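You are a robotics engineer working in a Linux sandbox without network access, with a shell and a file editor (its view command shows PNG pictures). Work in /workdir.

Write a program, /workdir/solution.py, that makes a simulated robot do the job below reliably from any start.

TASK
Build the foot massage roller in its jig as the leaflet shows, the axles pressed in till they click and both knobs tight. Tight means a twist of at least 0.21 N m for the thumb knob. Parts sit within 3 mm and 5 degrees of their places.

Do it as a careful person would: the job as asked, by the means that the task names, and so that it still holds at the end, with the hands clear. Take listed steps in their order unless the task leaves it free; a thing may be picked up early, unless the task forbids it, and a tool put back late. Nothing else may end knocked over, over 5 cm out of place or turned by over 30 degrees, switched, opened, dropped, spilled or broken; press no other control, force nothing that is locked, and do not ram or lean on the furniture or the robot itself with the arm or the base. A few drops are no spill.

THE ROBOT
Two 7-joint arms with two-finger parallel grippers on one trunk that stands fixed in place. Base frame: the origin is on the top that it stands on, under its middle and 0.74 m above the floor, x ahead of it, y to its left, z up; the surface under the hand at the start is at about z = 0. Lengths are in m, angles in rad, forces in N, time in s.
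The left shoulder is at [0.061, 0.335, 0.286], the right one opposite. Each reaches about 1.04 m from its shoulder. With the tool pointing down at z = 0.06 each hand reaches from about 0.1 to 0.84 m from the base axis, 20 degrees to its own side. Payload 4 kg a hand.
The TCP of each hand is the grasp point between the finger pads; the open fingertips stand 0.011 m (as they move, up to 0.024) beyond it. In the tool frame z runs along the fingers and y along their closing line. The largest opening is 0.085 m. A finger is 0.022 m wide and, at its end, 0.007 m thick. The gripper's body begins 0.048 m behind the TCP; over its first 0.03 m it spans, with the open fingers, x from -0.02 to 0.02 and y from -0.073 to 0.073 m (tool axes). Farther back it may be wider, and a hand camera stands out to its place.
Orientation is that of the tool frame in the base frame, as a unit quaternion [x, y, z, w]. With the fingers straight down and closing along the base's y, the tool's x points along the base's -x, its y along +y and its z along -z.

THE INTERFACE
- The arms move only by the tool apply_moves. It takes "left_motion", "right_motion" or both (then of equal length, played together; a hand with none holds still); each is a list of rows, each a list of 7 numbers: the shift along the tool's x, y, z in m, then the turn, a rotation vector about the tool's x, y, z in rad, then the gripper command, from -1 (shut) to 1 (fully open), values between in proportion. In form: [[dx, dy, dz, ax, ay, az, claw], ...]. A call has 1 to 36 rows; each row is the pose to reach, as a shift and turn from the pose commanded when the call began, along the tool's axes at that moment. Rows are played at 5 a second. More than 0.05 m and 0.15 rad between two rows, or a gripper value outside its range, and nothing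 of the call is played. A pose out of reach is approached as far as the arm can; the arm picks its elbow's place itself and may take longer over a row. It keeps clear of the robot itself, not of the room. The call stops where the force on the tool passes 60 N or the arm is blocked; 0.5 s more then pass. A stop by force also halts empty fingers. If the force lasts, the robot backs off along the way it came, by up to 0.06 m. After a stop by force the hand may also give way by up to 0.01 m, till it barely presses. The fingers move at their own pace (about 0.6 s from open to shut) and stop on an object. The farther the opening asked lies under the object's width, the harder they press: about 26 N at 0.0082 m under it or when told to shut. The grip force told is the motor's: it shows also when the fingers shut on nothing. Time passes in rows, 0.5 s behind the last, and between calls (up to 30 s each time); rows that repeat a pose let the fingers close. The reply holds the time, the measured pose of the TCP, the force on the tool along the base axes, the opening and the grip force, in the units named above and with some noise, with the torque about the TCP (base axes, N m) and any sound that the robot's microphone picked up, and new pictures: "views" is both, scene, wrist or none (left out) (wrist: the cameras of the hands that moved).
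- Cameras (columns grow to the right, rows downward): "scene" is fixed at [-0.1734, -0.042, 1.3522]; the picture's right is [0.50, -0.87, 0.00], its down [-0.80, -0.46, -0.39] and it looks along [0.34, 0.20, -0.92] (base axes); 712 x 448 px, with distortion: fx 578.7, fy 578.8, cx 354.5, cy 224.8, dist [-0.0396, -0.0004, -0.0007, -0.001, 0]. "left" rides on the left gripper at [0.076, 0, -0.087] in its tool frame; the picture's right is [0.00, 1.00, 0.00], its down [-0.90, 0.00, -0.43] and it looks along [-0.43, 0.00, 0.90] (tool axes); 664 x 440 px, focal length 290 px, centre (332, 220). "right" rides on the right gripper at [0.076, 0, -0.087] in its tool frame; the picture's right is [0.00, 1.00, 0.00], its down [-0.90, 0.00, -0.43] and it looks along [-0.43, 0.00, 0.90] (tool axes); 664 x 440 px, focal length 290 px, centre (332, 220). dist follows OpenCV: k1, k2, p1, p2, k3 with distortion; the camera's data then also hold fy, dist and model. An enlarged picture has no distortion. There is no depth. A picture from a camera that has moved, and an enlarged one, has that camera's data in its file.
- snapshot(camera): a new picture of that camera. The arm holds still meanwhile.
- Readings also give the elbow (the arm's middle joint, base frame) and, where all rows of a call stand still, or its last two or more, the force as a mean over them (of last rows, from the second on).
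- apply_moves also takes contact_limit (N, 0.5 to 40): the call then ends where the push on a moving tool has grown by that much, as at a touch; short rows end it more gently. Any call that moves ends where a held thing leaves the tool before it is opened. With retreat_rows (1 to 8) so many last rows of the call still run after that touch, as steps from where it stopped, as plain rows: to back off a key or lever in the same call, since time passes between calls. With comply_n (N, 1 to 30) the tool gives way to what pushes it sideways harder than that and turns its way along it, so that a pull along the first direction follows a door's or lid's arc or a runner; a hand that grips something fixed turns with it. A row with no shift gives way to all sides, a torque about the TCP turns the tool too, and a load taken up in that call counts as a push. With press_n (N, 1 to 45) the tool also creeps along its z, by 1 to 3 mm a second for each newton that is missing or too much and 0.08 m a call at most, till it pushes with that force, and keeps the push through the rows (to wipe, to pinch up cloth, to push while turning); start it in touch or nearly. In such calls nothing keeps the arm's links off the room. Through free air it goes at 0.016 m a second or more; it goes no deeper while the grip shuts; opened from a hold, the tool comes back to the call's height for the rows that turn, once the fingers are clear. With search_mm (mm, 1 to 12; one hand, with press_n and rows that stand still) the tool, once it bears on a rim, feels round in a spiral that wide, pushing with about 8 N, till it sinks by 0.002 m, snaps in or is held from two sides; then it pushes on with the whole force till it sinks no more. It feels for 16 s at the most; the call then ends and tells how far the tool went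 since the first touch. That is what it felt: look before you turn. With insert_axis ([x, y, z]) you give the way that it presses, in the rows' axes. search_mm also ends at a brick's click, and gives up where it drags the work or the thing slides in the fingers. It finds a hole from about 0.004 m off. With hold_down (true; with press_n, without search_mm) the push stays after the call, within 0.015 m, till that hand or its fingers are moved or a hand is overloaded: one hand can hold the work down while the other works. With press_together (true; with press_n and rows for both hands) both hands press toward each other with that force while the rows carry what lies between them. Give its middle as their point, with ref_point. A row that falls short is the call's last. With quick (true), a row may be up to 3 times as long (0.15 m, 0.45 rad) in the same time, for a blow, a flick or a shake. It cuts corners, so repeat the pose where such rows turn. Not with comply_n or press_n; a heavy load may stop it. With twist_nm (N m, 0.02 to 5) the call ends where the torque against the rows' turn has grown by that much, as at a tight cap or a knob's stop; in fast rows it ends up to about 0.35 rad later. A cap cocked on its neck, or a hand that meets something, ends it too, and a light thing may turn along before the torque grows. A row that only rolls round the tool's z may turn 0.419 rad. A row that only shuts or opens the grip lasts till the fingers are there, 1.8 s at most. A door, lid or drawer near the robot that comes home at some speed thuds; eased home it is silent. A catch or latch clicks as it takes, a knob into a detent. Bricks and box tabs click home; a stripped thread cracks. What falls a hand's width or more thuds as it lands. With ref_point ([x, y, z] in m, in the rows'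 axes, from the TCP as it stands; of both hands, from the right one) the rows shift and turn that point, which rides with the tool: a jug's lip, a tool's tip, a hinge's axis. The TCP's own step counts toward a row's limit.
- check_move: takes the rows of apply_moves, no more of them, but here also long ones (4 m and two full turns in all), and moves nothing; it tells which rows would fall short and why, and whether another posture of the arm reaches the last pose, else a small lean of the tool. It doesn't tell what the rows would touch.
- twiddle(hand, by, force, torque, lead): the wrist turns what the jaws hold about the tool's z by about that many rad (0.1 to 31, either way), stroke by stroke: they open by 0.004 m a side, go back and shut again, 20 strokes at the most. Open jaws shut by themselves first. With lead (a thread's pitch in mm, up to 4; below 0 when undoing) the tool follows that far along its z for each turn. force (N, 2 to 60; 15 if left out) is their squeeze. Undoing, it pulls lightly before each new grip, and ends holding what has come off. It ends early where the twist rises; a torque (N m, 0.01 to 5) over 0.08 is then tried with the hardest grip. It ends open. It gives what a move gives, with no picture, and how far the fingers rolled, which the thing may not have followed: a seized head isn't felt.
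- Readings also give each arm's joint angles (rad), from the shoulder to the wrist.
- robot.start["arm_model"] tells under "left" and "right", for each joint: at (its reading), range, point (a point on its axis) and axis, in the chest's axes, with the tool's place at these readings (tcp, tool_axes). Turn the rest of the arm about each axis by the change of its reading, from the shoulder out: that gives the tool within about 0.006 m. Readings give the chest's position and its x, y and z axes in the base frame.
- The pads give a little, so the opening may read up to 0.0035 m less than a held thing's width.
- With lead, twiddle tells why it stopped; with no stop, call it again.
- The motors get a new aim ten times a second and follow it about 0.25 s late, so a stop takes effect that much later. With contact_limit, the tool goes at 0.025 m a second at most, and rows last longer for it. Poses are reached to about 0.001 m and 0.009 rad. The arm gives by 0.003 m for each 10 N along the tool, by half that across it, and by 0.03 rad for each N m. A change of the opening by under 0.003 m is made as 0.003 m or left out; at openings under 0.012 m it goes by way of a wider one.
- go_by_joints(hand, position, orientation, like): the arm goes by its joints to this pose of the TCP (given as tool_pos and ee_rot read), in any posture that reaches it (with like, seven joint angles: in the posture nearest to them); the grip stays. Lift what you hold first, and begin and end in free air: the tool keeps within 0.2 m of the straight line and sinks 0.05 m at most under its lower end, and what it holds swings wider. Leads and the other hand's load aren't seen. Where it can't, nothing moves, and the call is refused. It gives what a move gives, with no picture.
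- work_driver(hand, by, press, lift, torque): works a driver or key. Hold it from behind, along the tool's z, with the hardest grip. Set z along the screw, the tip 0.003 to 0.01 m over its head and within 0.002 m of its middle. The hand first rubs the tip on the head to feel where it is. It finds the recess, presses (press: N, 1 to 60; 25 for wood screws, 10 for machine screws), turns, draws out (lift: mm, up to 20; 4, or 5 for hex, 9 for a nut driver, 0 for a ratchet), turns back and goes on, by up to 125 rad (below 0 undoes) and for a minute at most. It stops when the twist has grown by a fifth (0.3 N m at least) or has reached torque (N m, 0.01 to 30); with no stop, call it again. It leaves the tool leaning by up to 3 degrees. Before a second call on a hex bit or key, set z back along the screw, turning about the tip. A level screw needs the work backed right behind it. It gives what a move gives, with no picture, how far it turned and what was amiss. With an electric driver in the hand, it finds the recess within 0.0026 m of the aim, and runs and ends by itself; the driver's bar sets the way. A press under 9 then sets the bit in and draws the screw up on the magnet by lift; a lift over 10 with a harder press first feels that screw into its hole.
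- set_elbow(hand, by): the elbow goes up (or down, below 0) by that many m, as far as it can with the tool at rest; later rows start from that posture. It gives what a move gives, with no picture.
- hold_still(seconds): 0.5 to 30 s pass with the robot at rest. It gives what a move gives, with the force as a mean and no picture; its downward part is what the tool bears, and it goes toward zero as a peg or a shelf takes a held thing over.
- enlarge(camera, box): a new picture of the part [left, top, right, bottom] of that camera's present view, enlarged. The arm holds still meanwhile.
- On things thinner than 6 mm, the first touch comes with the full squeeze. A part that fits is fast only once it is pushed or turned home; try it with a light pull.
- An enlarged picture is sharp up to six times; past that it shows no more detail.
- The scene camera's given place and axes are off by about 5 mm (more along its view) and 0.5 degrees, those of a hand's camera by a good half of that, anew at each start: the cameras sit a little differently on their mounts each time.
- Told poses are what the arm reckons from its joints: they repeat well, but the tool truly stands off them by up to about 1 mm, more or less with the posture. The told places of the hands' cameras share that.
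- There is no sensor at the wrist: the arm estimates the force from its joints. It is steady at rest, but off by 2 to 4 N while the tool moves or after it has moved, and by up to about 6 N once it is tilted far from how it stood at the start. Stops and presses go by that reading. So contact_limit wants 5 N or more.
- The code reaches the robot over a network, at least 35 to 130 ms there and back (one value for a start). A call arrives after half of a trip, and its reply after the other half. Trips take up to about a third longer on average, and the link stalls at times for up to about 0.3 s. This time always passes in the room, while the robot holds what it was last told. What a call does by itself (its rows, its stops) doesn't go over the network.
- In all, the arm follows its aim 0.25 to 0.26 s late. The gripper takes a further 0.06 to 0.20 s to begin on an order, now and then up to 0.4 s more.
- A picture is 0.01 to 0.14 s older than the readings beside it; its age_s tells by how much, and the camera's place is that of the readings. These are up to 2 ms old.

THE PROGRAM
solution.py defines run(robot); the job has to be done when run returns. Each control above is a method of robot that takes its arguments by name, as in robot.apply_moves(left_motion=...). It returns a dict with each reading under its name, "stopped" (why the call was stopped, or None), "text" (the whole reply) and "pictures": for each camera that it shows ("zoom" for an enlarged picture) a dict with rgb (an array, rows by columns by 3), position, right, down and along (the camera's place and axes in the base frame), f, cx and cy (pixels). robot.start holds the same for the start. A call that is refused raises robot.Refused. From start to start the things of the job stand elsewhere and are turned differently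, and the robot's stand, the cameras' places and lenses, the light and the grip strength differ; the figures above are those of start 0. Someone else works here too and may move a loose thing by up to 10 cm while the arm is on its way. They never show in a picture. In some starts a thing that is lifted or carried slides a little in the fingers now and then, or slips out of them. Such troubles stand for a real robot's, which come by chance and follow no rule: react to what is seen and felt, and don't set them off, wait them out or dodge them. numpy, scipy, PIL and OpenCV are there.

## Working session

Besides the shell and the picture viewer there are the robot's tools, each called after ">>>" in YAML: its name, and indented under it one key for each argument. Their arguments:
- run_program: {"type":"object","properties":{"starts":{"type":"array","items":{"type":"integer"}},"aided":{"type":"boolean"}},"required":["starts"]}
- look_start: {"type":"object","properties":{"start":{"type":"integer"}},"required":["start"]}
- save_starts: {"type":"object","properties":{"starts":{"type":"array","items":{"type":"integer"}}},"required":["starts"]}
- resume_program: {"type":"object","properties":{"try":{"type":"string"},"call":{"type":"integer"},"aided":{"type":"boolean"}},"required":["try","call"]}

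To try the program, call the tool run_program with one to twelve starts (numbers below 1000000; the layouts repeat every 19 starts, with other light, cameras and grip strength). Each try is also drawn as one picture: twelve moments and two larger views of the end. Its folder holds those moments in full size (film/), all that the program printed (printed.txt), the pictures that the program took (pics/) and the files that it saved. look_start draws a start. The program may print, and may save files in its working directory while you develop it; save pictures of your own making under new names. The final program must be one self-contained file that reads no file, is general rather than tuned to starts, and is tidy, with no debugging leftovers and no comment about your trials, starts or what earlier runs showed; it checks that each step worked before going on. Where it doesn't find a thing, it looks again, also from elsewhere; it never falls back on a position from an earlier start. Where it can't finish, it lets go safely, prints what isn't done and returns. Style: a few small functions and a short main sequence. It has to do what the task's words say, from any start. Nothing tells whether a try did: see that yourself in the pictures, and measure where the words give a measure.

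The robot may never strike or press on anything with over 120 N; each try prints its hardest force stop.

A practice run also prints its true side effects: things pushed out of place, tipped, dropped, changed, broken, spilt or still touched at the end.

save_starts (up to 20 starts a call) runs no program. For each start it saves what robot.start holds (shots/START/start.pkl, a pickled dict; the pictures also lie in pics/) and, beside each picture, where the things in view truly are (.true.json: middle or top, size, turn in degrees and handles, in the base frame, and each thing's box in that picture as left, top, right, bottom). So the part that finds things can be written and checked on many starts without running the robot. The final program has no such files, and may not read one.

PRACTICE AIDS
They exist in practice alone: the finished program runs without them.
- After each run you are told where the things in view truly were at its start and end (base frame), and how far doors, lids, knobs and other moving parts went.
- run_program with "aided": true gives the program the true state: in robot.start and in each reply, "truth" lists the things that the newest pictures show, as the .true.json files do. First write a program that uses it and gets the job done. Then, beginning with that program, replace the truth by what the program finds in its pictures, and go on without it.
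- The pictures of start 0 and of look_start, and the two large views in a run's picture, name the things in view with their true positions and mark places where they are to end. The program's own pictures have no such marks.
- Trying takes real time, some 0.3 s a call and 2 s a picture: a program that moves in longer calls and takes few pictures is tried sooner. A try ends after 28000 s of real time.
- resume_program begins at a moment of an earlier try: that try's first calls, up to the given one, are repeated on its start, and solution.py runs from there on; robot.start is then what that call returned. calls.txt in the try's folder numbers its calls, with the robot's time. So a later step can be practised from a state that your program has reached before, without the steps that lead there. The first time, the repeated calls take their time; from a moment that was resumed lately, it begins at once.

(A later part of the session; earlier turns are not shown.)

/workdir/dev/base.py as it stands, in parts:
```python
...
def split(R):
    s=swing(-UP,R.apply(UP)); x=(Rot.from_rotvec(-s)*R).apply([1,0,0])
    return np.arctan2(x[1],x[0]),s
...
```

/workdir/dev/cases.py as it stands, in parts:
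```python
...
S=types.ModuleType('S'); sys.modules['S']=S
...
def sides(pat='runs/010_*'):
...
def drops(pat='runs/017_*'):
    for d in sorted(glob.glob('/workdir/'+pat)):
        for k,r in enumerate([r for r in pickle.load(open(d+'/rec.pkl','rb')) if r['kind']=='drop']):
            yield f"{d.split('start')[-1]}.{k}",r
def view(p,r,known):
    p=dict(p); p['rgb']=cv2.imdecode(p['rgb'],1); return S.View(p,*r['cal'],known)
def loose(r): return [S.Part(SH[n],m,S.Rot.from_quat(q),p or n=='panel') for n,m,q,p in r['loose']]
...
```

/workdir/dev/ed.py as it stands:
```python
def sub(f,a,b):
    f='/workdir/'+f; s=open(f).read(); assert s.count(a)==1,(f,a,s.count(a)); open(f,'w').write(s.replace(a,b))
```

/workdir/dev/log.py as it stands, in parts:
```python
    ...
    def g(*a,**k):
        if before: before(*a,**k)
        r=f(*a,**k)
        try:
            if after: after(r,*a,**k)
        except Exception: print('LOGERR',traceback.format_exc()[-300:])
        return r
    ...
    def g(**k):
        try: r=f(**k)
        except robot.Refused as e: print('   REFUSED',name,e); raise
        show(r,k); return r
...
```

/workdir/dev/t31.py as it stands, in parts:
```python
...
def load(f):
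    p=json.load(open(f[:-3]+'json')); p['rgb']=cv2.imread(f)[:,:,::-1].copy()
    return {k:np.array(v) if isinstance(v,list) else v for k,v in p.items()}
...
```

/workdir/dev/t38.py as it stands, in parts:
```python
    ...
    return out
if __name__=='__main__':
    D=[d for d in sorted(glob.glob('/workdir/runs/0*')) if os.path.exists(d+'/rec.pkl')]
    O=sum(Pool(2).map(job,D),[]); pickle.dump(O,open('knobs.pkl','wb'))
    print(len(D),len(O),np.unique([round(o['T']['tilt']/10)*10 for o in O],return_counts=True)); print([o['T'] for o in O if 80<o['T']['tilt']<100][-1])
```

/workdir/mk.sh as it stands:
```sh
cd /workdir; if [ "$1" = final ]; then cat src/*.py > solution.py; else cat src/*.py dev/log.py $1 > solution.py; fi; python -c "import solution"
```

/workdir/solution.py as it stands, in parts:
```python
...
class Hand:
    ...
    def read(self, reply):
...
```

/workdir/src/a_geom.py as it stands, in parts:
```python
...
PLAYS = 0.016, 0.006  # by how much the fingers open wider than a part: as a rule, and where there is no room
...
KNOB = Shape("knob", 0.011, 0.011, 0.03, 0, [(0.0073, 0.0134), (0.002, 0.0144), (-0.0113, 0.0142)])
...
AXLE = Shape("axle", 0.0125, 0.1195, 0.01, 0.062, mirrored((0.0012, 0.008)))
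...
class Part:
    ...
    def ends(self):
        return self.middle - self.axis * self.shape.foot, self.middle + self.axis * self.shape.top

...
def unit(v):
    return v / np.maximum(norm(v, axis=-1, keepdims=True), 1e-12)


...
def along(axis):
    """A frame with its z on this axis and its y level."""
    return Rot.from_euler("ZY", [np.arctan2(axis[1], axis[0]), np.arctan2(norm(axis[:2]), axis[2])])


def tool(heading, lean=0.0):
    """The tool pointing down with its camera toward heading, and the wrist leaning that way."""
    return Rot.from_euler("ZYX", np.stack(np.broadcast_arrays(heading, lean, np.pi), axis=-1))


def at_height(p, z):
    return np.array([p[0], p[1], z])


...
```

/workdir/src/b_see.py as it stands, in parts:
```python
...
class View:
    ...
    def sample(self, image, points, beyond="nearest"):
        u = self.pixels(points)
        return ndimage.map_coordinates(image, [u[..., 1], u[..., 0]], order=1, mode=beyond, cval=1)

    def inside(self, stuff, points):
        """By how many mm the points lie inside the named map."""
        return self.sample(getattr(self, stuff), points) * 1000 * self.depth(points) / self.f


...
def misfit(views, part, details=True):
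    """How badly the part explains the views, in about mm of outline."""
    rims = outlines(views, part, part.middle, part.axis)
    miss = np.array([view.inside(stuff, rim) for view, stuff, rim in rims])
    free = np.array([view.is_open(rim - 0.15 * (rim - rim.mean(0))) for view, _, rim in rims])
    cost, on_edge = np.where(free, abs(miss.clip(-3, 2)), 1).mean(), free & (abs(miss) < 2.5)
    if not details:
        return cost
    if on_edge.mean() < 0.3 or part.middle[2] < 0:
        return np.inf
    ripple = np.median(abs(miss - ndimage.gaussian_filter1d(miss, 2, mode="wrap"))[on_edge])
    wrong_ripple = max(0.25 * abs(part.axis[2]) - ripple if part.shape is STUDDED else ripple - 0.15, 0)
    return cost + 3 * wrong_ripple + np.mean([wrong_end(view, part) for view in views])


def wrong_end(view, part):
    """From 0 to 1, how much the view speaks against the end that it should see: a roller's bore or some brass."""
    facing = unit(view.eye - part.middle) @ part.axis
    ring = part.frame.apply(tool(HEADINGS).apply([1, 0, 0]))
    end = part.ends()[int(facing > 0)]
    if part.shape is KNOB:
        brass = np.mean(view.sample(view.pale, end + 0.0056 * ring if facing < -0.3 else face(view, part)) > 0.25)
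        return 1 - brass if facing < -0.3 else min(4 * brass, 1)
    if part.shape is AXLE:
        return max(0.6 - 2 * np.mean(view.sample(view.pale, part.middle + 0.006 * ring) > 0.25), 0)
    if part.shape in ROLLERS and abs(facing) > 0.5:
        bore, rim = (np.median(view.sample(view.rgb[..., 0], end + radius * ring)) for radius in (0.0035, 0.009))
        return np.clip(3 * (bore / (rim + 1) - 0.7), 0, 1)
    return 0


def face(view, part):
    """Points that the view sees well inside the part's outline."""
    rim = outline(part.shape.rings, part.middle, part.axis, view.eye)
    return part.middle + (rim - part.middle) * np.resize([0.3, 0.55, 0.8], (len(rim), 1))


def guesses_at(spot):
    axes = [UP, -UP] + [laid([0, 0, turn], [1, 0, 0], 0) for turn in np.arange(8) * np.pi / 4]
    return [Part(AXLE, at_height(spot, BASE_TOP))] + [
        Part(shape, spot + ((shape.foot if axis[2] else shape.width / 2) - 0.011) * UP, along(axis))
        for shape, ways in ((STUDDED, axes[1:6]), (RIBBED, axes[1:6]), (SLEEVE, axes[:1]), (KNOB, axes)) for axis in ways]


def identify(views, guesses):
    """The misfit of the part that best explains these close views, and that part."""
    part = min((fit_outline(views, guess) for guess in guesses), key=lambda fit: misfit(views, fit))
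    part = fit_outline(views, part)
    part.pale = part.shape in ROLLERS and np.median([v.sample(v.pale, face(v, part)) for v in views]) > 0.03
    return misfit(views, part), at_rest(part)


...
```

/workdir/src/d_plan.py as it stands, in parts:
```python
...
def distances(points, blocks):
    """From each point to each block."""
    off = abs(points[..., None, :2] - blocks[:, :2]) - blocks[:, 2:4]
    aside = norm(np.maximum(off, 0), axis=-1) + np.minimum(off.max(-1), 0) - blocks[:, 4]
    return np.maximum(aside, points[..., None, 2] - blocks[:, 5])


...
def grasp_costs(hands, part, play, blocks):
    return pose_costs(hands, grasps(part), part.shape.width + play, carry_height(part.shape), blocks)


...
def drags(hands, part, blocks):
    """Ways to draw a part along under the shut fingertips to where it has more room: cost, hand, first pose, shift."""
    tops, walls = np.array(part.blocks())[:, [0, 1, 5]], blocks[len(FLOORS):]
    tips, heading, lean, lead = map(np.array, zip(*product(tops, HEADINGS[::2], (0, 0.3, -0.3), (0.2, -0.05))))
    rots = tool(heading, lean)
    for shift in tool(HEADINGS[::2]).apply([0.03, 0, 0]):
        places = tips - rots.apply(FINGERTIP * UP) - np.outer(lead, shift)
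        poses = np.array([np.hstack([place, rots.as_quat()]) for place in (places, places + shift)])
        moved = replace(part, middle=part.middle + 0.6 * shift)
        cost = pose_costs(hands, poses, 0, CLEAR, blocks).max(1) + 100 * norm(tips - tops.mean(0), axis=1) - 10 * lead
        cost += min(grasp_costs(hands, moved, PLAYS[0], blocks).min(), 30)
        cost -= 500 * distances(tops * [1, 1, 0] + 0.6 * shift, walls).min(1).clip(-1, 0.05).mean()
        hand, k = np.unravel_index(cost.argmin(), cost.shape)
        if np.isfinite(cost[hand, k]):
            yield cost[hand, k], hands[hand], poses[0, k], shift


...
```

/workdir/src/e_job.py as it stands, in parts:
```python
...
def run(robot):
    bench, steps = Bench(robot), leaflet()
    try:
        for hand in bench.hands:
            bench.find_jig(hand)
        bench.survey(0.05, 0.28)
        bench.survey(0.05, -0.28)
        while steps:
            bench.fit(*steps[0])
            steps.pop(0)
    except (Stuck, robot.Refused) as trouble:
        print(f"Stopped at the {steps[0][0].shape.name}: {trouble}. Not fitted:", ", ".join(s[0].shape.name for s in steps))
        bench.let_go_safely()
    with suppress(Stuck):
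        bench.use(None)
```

```bash
cd /workdir/dev && cat > t39.py <<'E'
from cases import *
O=[o for o in pickle.load(open('knobs.pkl','rb')) if '@' in o['id']]
for s,r,T in sides():
    for k,t in enumerate(T):
        if 'knob' not in t['name']: continue
        i=np.argmin([np.linalg.norm((p-t['c'])[:2]) for p in r['spots']])
        O.append(dict(id=f'010_{s}.{k}',c=t['c'],T=t,spot=S.at_height(r['spots'][i],0.019),cal=(np.resize(np.r_[r['cal'][0],0,0],8),*r['cal'][1:]),loose=[],Z=r['zoom'][i]))
for n,r in drops():
    if r['shape']=='knob' and r['it'] and len(r['zoom'])>1: O.append(dict(id='017_'+n,c=r['it']['c'],T=r['it'],spot=r['it']['c']-[0,0,0.004],cal=r['cal'],loose=r['loose'],Z=r['zoom']))
pickle.dump(O,open('knobs.pkl','wb')); print(len(O))
E
python t39.py; cat > t40.py <<'E'
from cases import *
from multiprocessing import Pool
O=pickle.load(open('knobs.pkl','rb'))
def f(o):
    V=[view(z,o,loose(o)) for z in o['Z']]
    m,p=S.identify(V,[g for g in S.guesses_at(o['spot']) if g.shape is S.KNOB])
    m2,q=S.identify(V,[S.replace(p,frame=S.along(-p.axis))])
    m3,_=S.identify(V,[g for g in S.guesses_at(o['spot']) if g.shape is not S.KNOB])
    e=[np.linalg.norm(x.middle-o['c'])*1000 for x in (p,q)]
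    t=p if e[0]<e[1] else q
    L=[]
    for v in V:
        facing=S.unit(v.eye-t.middle)@t.axis; ring=t.frame.apply(S.tool(S.HEADINGS).apply([1,0,0])); end=t.ends()[int(facing>0)]
        a=v.sample(v.pale,end+np.resize([0.002,0.004,0.0056],(24,1))*ring); b=v.sample(v.pale,S.face(v,t))
        L.append(f'{facing:+.2f}:{np.median(a):+.2f}/{np.percentile(a,80):+.2f}/{np.median(b):+.2f}')
    return f"{o['id'][-14:]:14} t{o['T']['tilt']:3} {m:.2f} flip{m2-m:+.2f} other{m3-m:+.2f} e {e[0]:.1f} {e[1]:.1f} "+(' '.join(sorted(L)) if len(sys.argv)>1 else '')
if __name__=='__main__':
    for l in Pool(2).imap(f,O): print(l)
E
time python t40.py v
```

```text
32
0_start97@1431 t 90 0.88 flip+0.03 other+1.11 e 3.7 0.9 +0.27:+0.03/+0.08/-0.14 -0.13:-0.06/+0.00/-0.14 -0.19:+0.07/+0.13/-0.12 -0.30:+0.22/+0.27/-0.14
0_start97@1511 t 90 0.89 flip+0.02 other+1.20 e 3.5 1.0 +0.27:+0.03/+0.08/-0.14 -0.13:-0.09/-0.04/-0.13 -0.19:+0.03/+0.11/-0.13 -0.31:+0.22/+0.30/-0.13
0_start97@1594 t 90 0.93 flip+0.07 other+1.14 e 3.6 1.0 +0.27:+0.06/+0.13/-0.14 -0.12:-0.07/-0.00/-0.13 -0.19:+0.05/+0.13/-0.13 -0.30:+0.21/+0.26/-0.14
0_start97@1679 t 90 0.86 flip+0.06 other+1.28 e 3.8 0.8 +0.27:+0.00/+0.07/-0.14 -0.13:-0.05/+0.02/-0.13 -0.19:+0.03/+0.11/-0.13 -0.30:+0.24/+0.39/-0.14
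0_start97@1764 t 90 0.86 flip+0.01 other+1.28 e 3.7 0.9 +0.27:+0.02/+0.05/-0.14 -0.12:-0.10/-0.04/-0.13 -0.19:+0.07/+0.15/-0.12 -0.30:+0.23/+0.33/-0.13
0_start97@1848 t 90 0.92 flip+0.05 other+0.98 e 3.9 0.8 +0.27:+0.01/+0.05/-0.14 -0.12:-0.01/+0.04/-0.13 -0.19:+0.05/+0.12/-0.13 -0.30:+0.22/+0.26/-0.13
0_start97@1932 t 90 0.89 flip+0.01 other+1.16 e 3.5 1.0 +0.27:+0.03/+0.06/-0.14 -0.13:-0.09/-0.02/-0.14 -0.19:+0.05/+0.12/-0.13 -0.30:+0.23/+0.30/-0.13
0_start97@2018 t 90 0.85 flip+0.02 other+1.23 e 3.6 0.9 +0.27:+0.02/+0.08/-0.14 -0.13:-0.08/-0.02/-0.13 -0.19:+0.02/+0.12/-0.13 -0.30:+0.22/+0.27/-0.13
0_start97@2104 t 90 0.83 flip+0.05 other+1.30 e 3.7 0.8 +0.27:+0.01/+0.04/-0.14 -0.13:-0.10/-0.03/-0.13 -0.19:+0.04/+0.12/-0.13 -0.30:+0.22/+0.28/-0.13
0_start97@2190 t 90 0.88 flip+0.05 other+1.27 e 3.7 0.9 +0.27:+0.02/+0.06/-0.13 -0.13:-0.06/-0.01/-0.13 -0.19:+0.05/+0.12/-0.13 -0.30:+0.22/+0.30/-0.13
0_start97@2277 t 90 0.87 flip+0.04 other+1.30 e 3.7 0.8 +0.27:+0.02/+0.05/-0.14 -0.12:-0.05/+0.01/-0.14 -0.19:+0.03/+0.11/-0.13 -0.30:+0.21/+0.29/-0.13
0_start97@2348 t 90 0.84 flip+0.05 other+1.32 e 3.7 0.9 +0.27:+0.03/+0.05/-0.14 -0.12:-0.08/-0.02/-0.13 -0.19:+0.05/+0.13/-0.13 -0.31:+0.23/+0.32/-0.13
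0_start97@2431 t 90 0.85 flip+0.05 other+1.26 e 3.7 0.8 +0.27:+0.02/+0.07/-0.14 -0.12:-0.05/-0.01/-0.13 -0.19:+0.05/+0.11/-0.13 -0.31:+0.23/+0.31/-0.13
0_start97@2510 t 90 0.83 flip+0.05 other+1.32 e 3.6 0.9 +0.27:+0.03/+0.07/-0.14 -0.13:-0.09/-0.03/-0.13 -0.19:+0.03/+0.12/-0.13 -0.30:+0.23/+0.36/-0.13
0_start97@2589 t 90 0.86 flip+0.05 other+1.32 e 3.6 0.9 +0.27:+0.03/+0.08/-0.13 -0.12:-0.07/-0.02/-0.13 -0.19:+0.04/+0.09/-0.13 -0.30:+0.21/+0.30/-0.13
0_start98@1138 t  0 0.27 flip+1.06 other+1.67 e 0.8 6.4 +0.82:-0.16/-0.15/-0.17 +0.88:-0.16/-0.15/-0.16 +0.94:-0.15/-0.15/-0.16 +0.97:-0.15/-0.13/-0.15
_start230@1460 t 90 0.89 flip-0.01 other+1.23 e 1.5 3.0 +0.27:+0.04/+0.09/-0.14 -0.12:-0.05/+0.00/-0.14 -0.19:-0.05/+0.03/-0.13 -0.30:+0.23/+0.31/-0.14
_start230@1548 t  0 0.39 flip+1.07 other+1.43 e 0.7 0.8 +0.85:-0.12/-0.06/-0.16 +0.87:-0.15/-0.10/-0.23 +0.96:-0.15/-0.10/-0.16 +0.96:-0.16/-0.07/-0.19
1_start97@1995 t 90 0.94 flip+0.04 other+1.25 e 2.7 2.1 +0.27:+0.01/+0.08/-0.14 -0.12:-0.09/-0.04/-0.14 -0.19:+0.07/+0.14/-0.13 -0.30:+0.23/+0.32/-0.14
1_start97@2087 t180 0.80 flip+1.03 other+0.85 e 0.8 7.3 -0.82:+0.64/+0.99/-0.12 -0.89:+0.71/+1.51/-0.11 -0.91:+0.75/+1.39/+0.19 -0.99:+0.61/+0.95/+0.37
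1_start97@2170 t 90 0.92 flip+0.03 other+1.03 e 2.3 2.5 +0.13:+0.10/+0.12/-0.14 +0.17:+0.11/+0.12/-0.13 +0.30:-0.01/+0.09/-0.14 -0.28:-0.07/-0.05/-0.15
010_20.5       t  0 0.31 flip+1.03 other+1.51 e 1.3 5.4 +0.76:-0.20/-0.19/-0.18 +0.79:-0.19/-0.18/-0.18 +0.94:-0.18/-0.16/-0.18 +0.98:-0.19/-0.17/-0.18
010_21.5       t180 0.72 flip+0.71 other+1.13 e 1.9 5.5 -0.82:+0.25/+1.50/-0.01 -0.85:+0.67/+1.28/+0.00 -0.89:+0.70/+1.35/+0.08 -1.00:+0.67/+0.90/+0.45
010_21.6       t  0 0.45 flip+0.97 other+1.42 e 2.4 6.5 +0.82:-0.18/-0.17/-0.17 +0.89:-0.12/-0.11/-0.13 +0.96:-0.18/-0.17/-0.17 +0.96:-0.18/-0.17/-0.18
010_23.5       t  0 0.56 flip+1.01 other+1.50 e 1.3 5.9 +0.86:-0.17/-0.16/-0.16 +0.90:-0.11/-0.11/-0.12 +0.92:-0.17/-0.16/-0.17 +0.98:-0.16/-0.16/-0.17
010_30.5       t 36 0.39 flip+1.06 other+1.38 e 1.6 4.5 +0.45:-0.12/-0.10/-0.15 +0.65:-0.18/-0.15/-0.18 +0.66:-0.18/-0.17/-0.17 +0.84:-0.18/-0.17/-0.18
010_30.6       t  0 0.82 flip+0.97 other+1.25 e 0.4 5.2 +0.84:-0.19/-0.17/-0.18 +0.90:-0.14/-0.12/-0.14 +0.93:-0.18/-0.16/-0.18 +0.99:-0.18/-0.16/-0.18
010_34.5       t  0 0.45 flip+1.02 other+1.43 e 2.0 6.0 +0.83:-0.13/-0.12/-0.13 +0.85:-0.16/-0.15/-0.16 +0.86:-0.17/-0.16/-0.15 +1.00:-0.15/-0.13/-0.16
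010_34.6       t  0 0.53 flip+1.04 other+1.53 e 1.9 5.7 +0.81:-0.19/-0.18/-0.18 +0.86:-0.16/-0.15/-0.16 +0.91:-0.18/-0.17/-0.18 +0.99:-0.17/-0.15/-0.16
017_81.3       t180 1.25 flip+0.53 other+0.50 e 1.4 7.3 -0.67:+0.61/+0.68/-0.08 -0.87:+0.14/+1.69/-0.08 -0.96:+0.82/+1.35/+0.35
017_91.3       t 13 0.85 flip+1.02 other+0.60 e 1.7 4.5 +0.80:-0.04/-0.03/-0.10 +0.83:-0.13/-0.12/-0.12 +0.87:-0.05/-0.03/-0.06 +0.99:-0.15/-0.14/-0.14
017_92.3       t180 0.57 flip+0.69 other+1.17 e 0.6 5.7 -0.81:+0.54/+0.79/+0.07 -0.82:+0.13/+1.92/+0.01 -0.95:+0.71/+1.20/+0.23 -0.99:+0.68/+0.93/+0.40
real	0m43.590s
user	1m18.289s
sys	0m0.531s
```

```bash
cd /workdir/dev && cat > p1.py <<'E'
from ed import sub
sub('src/b_see.py','''    end = part.ends()[int(facing > 0)]
    if part.shape is KNOB:
        brass = np.mean(view.sample(view.pale, end + 0.0056 * ring if facing < -0.3 else face(view, part)) > 0.25)
        return 1 - brass if facing < -0.3 else min(4 * brass, 1)
    if part.shape is AXLE:
        return max(0.6 - 2 * np.mean(view.sample(view.pale, part.middle + 0.006 * ring) > 0.25), 0)
''','''    end = part.ends()[int(facing > 0)]
    if part.shape is KNOB and facing < -0.5:
        return 1 - view.brass(end + 0.0056 * ring)
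    if part.shape is KNOB:  # at a slant, only the thread in its bore still looks like brass
        thread = view.brass(np.linspace(end - 0.003 * part.axis, end + 0.003 * part.axis, 25)) > 0
        return min(4 * view.brass(face(view, part)) + 4 * abs(facing) * (thread != (facing < 0)), 1)
    if part.shape is AXLE:
        return max(0.6 - 2 * view.brass(part.middle + 0.006 * ring), 0)
''')
sub('src/b_see.py','''    def inside(self, stuff, points):
''','''    def brass(self, points):
        """The share of the points that look like brass."""
        return np.mean(self.sample(self.pale, points) > 0.25)

    def inside(self, stuff, points):
''')
sub('src/b_see.py','part.middle[2] < 0:','part.middle[2] < 0.002:')
sub('src/d_plan.py','''        cost += min(grasp_costs(hands, moved, PLAYS[0], blocks).min(), 30)
        cost -= 500 * distances(tops * [1, 1, 0] + 0.6 * shift, walls).min(1).clip(-1, 0.05).mean()
''','''        room = distances(tops * [1, 1, 0] + 0.6 * shift, walls).min(1).clip(-1, 0.05)
        cost += min(grasp_costs(hands, moved, PLAYS[0], blocks).min(), 30) - 500 * room.mean()
        cost += 2000 * max(part.shape.width / 2 - room.min(), 0)
''')
E
python p1.py; python t40.py | cut -c1-70 | paste - - ; timeout 300 python t24.py | grep -e "--"; cat t24.py
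```

```text
0_start97@1431 t 90 0.93 flip+0.60 other+1.06 e 0.9 3.7 	0_start97@1511 t 90 0.94 flip+0.60 other+1.15 e 1.0 3.5 
0_start97@1594 t 90 0.96 flip+0.61 other+1.11 e 1.0 3.6 	0_start97@1679 t 90 0.92 flip+0.59 other+1.22 e 0.8 3.8 
0_start97@1764 t 90 0.88 flip+0.41 other+1.26 e 0.9 3.7 	0_start97@1848 t 90 0.95 flip+0.62 other+0.95 e 0.8 3.9 
0_start97@1932 t 90 0.91 flip+0.61 other+1.15 e 1.0 3.5 	0_start97@2018 t 90 0.89 flip+0.61 other+1.19 e 0.9 3.6 
0_start97@2104 t 90 0.87 flip+0.60 other+1.26 e 0.8 3.7 	0_start97@2190 t 90 0.93 flip+0.39 other+1.21 e 0.9 3.7 
0_start97@2277 t 90 0.91 flip+0.62 other+1.27 e 0.8 3.7 	0_start97@2348 t 90 0.90 flip+0.60 other+1.26 e 0.9 3.7 
0_start97@2431 t 90 0.91 flip+0.59 other+1.20 e 0.8 3.7 	0_start97@2510 t 90 0.89 flip+0.59 other+1.27 e 0.9 3.6 
0_start97@2589 t 90 0.90 flip+0.61 other+1.28 e 0.9 3.6 	0_start98@1138 t  0 0.27 flip+1.06 other+1.67 e 0.8 6.4 
_start230@1460 t 90 0.90 flip+0.62 other+1.21 e 1.5 3.0 	_start230@1548 t  0 0.39 flip+1.07 other+1.43 e 0.7 0.8 
1_start97@1995 t 90 0.96 flip+0.44 other+1.23 e 2.1 2.7 	1_start97@2087 t180 0.80 flip+1.03 other+0.85 e 0.8 7.3 
1_start97@2170 t 90 0.94 flip+0.62 other+1.00 e 2.5 2.3 	010_20.5       t  0 0.31 flip+1.03 other+1.51 e 1.3 5.4 
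010_21.5       t180 0.72 flip+0.86 other+1.13 e 1.9 5.5 	010_21.6       t  0 0.45 flip+0.97 other+1.42 e 2.4 6.5 
010_23.5       t  0 0.56 flip+1.01 other+1.50 e 1.3 5.9 	010_30.5       t 36 0.64 flip+0.81 other+1.13 e 1.6 4.5 
010_30.6       t  0 0.82 flip+0.97 other+1.25 e 0.4 5.2 	010_34.5       t  0 0.45 flip+1.02 other+1.43 e 2.0 6.0 
010_34.6       t  0 0.53 flip+1.04 other+1.53 e 1.9 5.7 	017_81.3       t180 1.25 flip+0.75 other+0.50 e 1.4 7.3 
017_91.3       t 13 0.85 flip+1.02 other+0.60 e 1.7 4.5 	017_92.3       t180 0.57 flip+0.85 other+1.17 e 0.6 5.7 
80.0 axle [54.0, -32.0, 21.0] [0.02, 1.0, -0.02] -- (-12, 'right', [56.0, -32.0, 51.0], [30.0, 0.0, 0.0])
76.x axle [104.0, -3.0, 21.0] [0.0, -1.0, -0.02] -- (-4, 'right', [103.0, -3.0, 51.0], [-30.0, 0.0, 0.0])
75.x axle [46.0, 3.0, 21.0] [-0.03, 1.0, -0.02] -- (-6, 'right', [48.0, 3.0, 50.0], [30.0, 0.0, 0.0])
81.x knob [55.0, 0.0, 28.0] [0.0, 1.0, 0.0] -- (13, 'left', [56.0, 0.0, 66.0], [30.0, 0.0, 0.0])
60.x panel [91.0, -10.0, 29.0] [0.0, 1.0, 0.0] -- (10, 'left', [92.0, -5.0, 68.0], [-15.0, -26.0, 0.0])
92.6 panel [77.0, 1.0, 37.0] [0.06, 1.0, 0.01] -- (11, 'left', [77.0, -5.0, 70.0], [0.0, 30.0, 0.0])
60.x panel [75.0, 0.0, 22.0] [0.0, 1.0, 0.0] -- (12, 'left', [81.0, -10.0, 53.0], [0.0, 30.0, 0.0])
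94.5 panel [53.0, 8.0, 37.0] [-0.07, 0.99, -0.07] -- (13, 'right', [57.0, 9.0, 85.0], [30.0, 0.0, 0.0])
84.6 panel [33.0, 3.0, 51.0] [0.0, 0.99, -0.14] -- (59, 'left', [34.0, -87.0, 105.0], [30.0, 0.0, 0.0])
61.x panel [210.0, 100.0, 22.0] [0.0, 1.0, 0.0] -- (8, 'left', [210.0, 94.0, 54.0], [0.0, 30.0, 0.0])
94.7 ribbed  [143.0, 39.0, 27.0] [0.0, 0.0, 1.0] -- None
74.x sleeve [-50.0, 0.0, 24.0] [0.0, 1.0, 0.0] -- (-6, 'right', [-50.0, 1.0, 56.0], [-30.0, 0.0, 0.0])
72.x sleeve [99.0, 20.0, 24.0] [0.0, 1.0, 0.0] -- (14, 'right', [104.0, 27.0, 58.0], [-26.0, -15.0, -0.0])
73.x sleeve [50.0, 0.0, 24.0] [0.0, 1.0, 0.0] -- (18, 'right', [51.0, -21.0, 56.0], [30.0, 0.0, 0.0])
79.x studded [101.0, 0.0, 31.0] [0.0, 1.0, 0.0] -- (11, 'left', [107.0, -3.0, 73.0], [-30.0, 0.0, 0.0])
78.x studded [58.0, 0.0, 31.0] [0.0, 1.0, 0.0] -- (4, 'left', [61.0, -2.0, 72.0], [15.0, -26.0, 0.0])
from dry import *
R=pickle.load(open('found.pkl','rb'))
R+=[(f'{n}.x',p.shape.name,p.middle,p.frame.as_quat(),p.pale) for n,p in [(60,S.Part(S.PANEL,np.array([0.091,-0.01,0.029]),S.Rot.from_euler('y',-0.28),True)),(60,S.Part(S.PANEL,np.array([0.075,0,0.022]),pale=True)),(61,S.Part(S.PANEL,np.array([0.21,0.1,0.022]),pale=True)),(62,S.Part(S.PANEL,np.array([-0.11,0,0.008]),pale=True)),
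 (71,S.lying(S.SLEEVE,np.array([0.098,0.1,0.014]),1.3)),(72,S.lying(S.SLEEVE,np.array([0.099,0.02,0.014]),1.57)),(73,S.lying(S.SLEEVE,np.array([0.05,0.0,0.014]),1.57)),(74,S.lying(S.SLEEVE,np.array([-0.05,0.0,0.014]),1.57)),
 (75,S.lying(S.AXLE,np.array([0.048,-0.05,0.014]),1.6)),(76,S.lying(S.AXLE,np.array([0.104,0.05,0.014]),-1.57)),(77,S.lying(S.STUDDED,np.array([0.058,0.0,0.014]),0)),(78,S.lying(S.STUDDED,np.array([0.058,0.0,0.014]),1.57)),(79,S.lying(S.STUDDED,np.array([0.101,0.0,0.014]),1.57)),(80,S.lying(S.RIBBED,np.array([-0.058,0.0,0.014]),1.57)),(81,S.lying(S.KNOB,np.array([0.055,0.0,0.014]),1.57)),(82,S.Part(S.KNOB,np.array([0.055,0.0,0.025])))]]
def state(s,part):
    B,J=bench(s); steps=S.leaflet()
    ks=[k for k,(g,_) in enumerate(steps) if g.shape is part.shape and g.pale==part.pale]; k=ks[len(ks)//2]
    B.fitted+=[g.seated() for g,_ in steps[:k]]
    gone={g.shape for g,_ in steps[:k+1]}
    B.loose=[p for p in B.loose if p.shape not in gone]+[part]
    return B,steps[k][0]
def f(r):
    n,name,m,q,pale=r; part=S.Part(SH[name],m,S.Rot.from_quat(q),bool(pale)); out=[]
    for s in (int(n[:2])%19,):
        B,goal=state(s,part); mv=S.plan(B.hands,[part],goal,B.blocks,0.016) or S.plan(B.hands,[part],goal,B.blocks,0.006)
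        P=mv or min(S.drags(B.hands,part,B.blocks(part)),key=lambda p:p[0],default=None)
        out.append(f'-- {P and (round(P[0]),P[1].side,(P[2][:3]*1000).round().tolist(),(P[3][:3]*1000).round().tolist())}' if not mv else ('ok' if mv.target[0] is goal else 'rest')+f' {mv.opening:.3f} {mv.source[1][0]//25} {np.degrees(S.LEANS[mv.source[1][0]%25]):.0f}')
    return n,name[:7],(sum(part.ends())*500).round().tolist(),(part.frame.apply([0,1,0]) if name=='panel' else part.axis).round(2).tolist(),*out
if __name__=='__main__':
    O=list(Pool(2).imap(f,R))
    for o in sorted(O,key=lambda o:(o[1],o[-1])): print(*o)
```

```bash
cd /workdir && sed -i 's/except (Stuck, robot.Refused) as trouble/except (Stuck, ValueError, robot.Refused) as trouble/' src/e_job.py && sh mk.sh final && python - <<'E'
import ast,re,collections
src=open('solution.py').read(); t=ast.parse(src)
words=collections.Counter(re.findall(r'[A-Za-z_]\w*',src))
names=set()
for n in ast.walk(t):
    if isinstance(n,(ast.FunctionDef,ast.ClassDef)): names.add(n.name)
    if isinstance(n,ast.alias): names.add(n.asname or n.name)
    if isinstance(n,ast.Name) and isinstance(n.ctx,ast.Store): names.add(n.id)
print('used once:',[n for n in names if words[n]<2])
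for f in [n for n in ast.walk(t) if isinstance(n,ast.FunctionDef)]:
    loads={n.id for n in ast.walk(f) if isinstance(n,ast.Name) and isinstance(n.ctx,ast.Load)}
    st={n.id for n in ast.walk(f) if isinstance(n,ast.Name) and isinstance(n.ctx,ast.Store)}|{a.arg for a in f.args.args}
    u=st-loads-{'_','self'}
    if u: print('unused in',f.name,u)
print('lines',src.count('\n'),'longest',max(map(len,src.split('\n'))),'longest function',max((f.end_lineno-f.lineno,f.name) for f in ast.walk(t) if isinstance(f,ast.FunctionDef)))
print([l for l in src.split('\n') if re.search(r'\bopen\(|truth|pickle|imwrite|print\(|trial|start \d',l)])
E
cp solution.py keep/final_a.py
```

```text
used once: []
lines 1142 longest 136 longest function (22, 'plan')
['        print(f"Stopped at the {steps[0][0].shape.name}: {trouble}. Not fitted:", ", ".join(s[0].shape.name for s in steps))']
```

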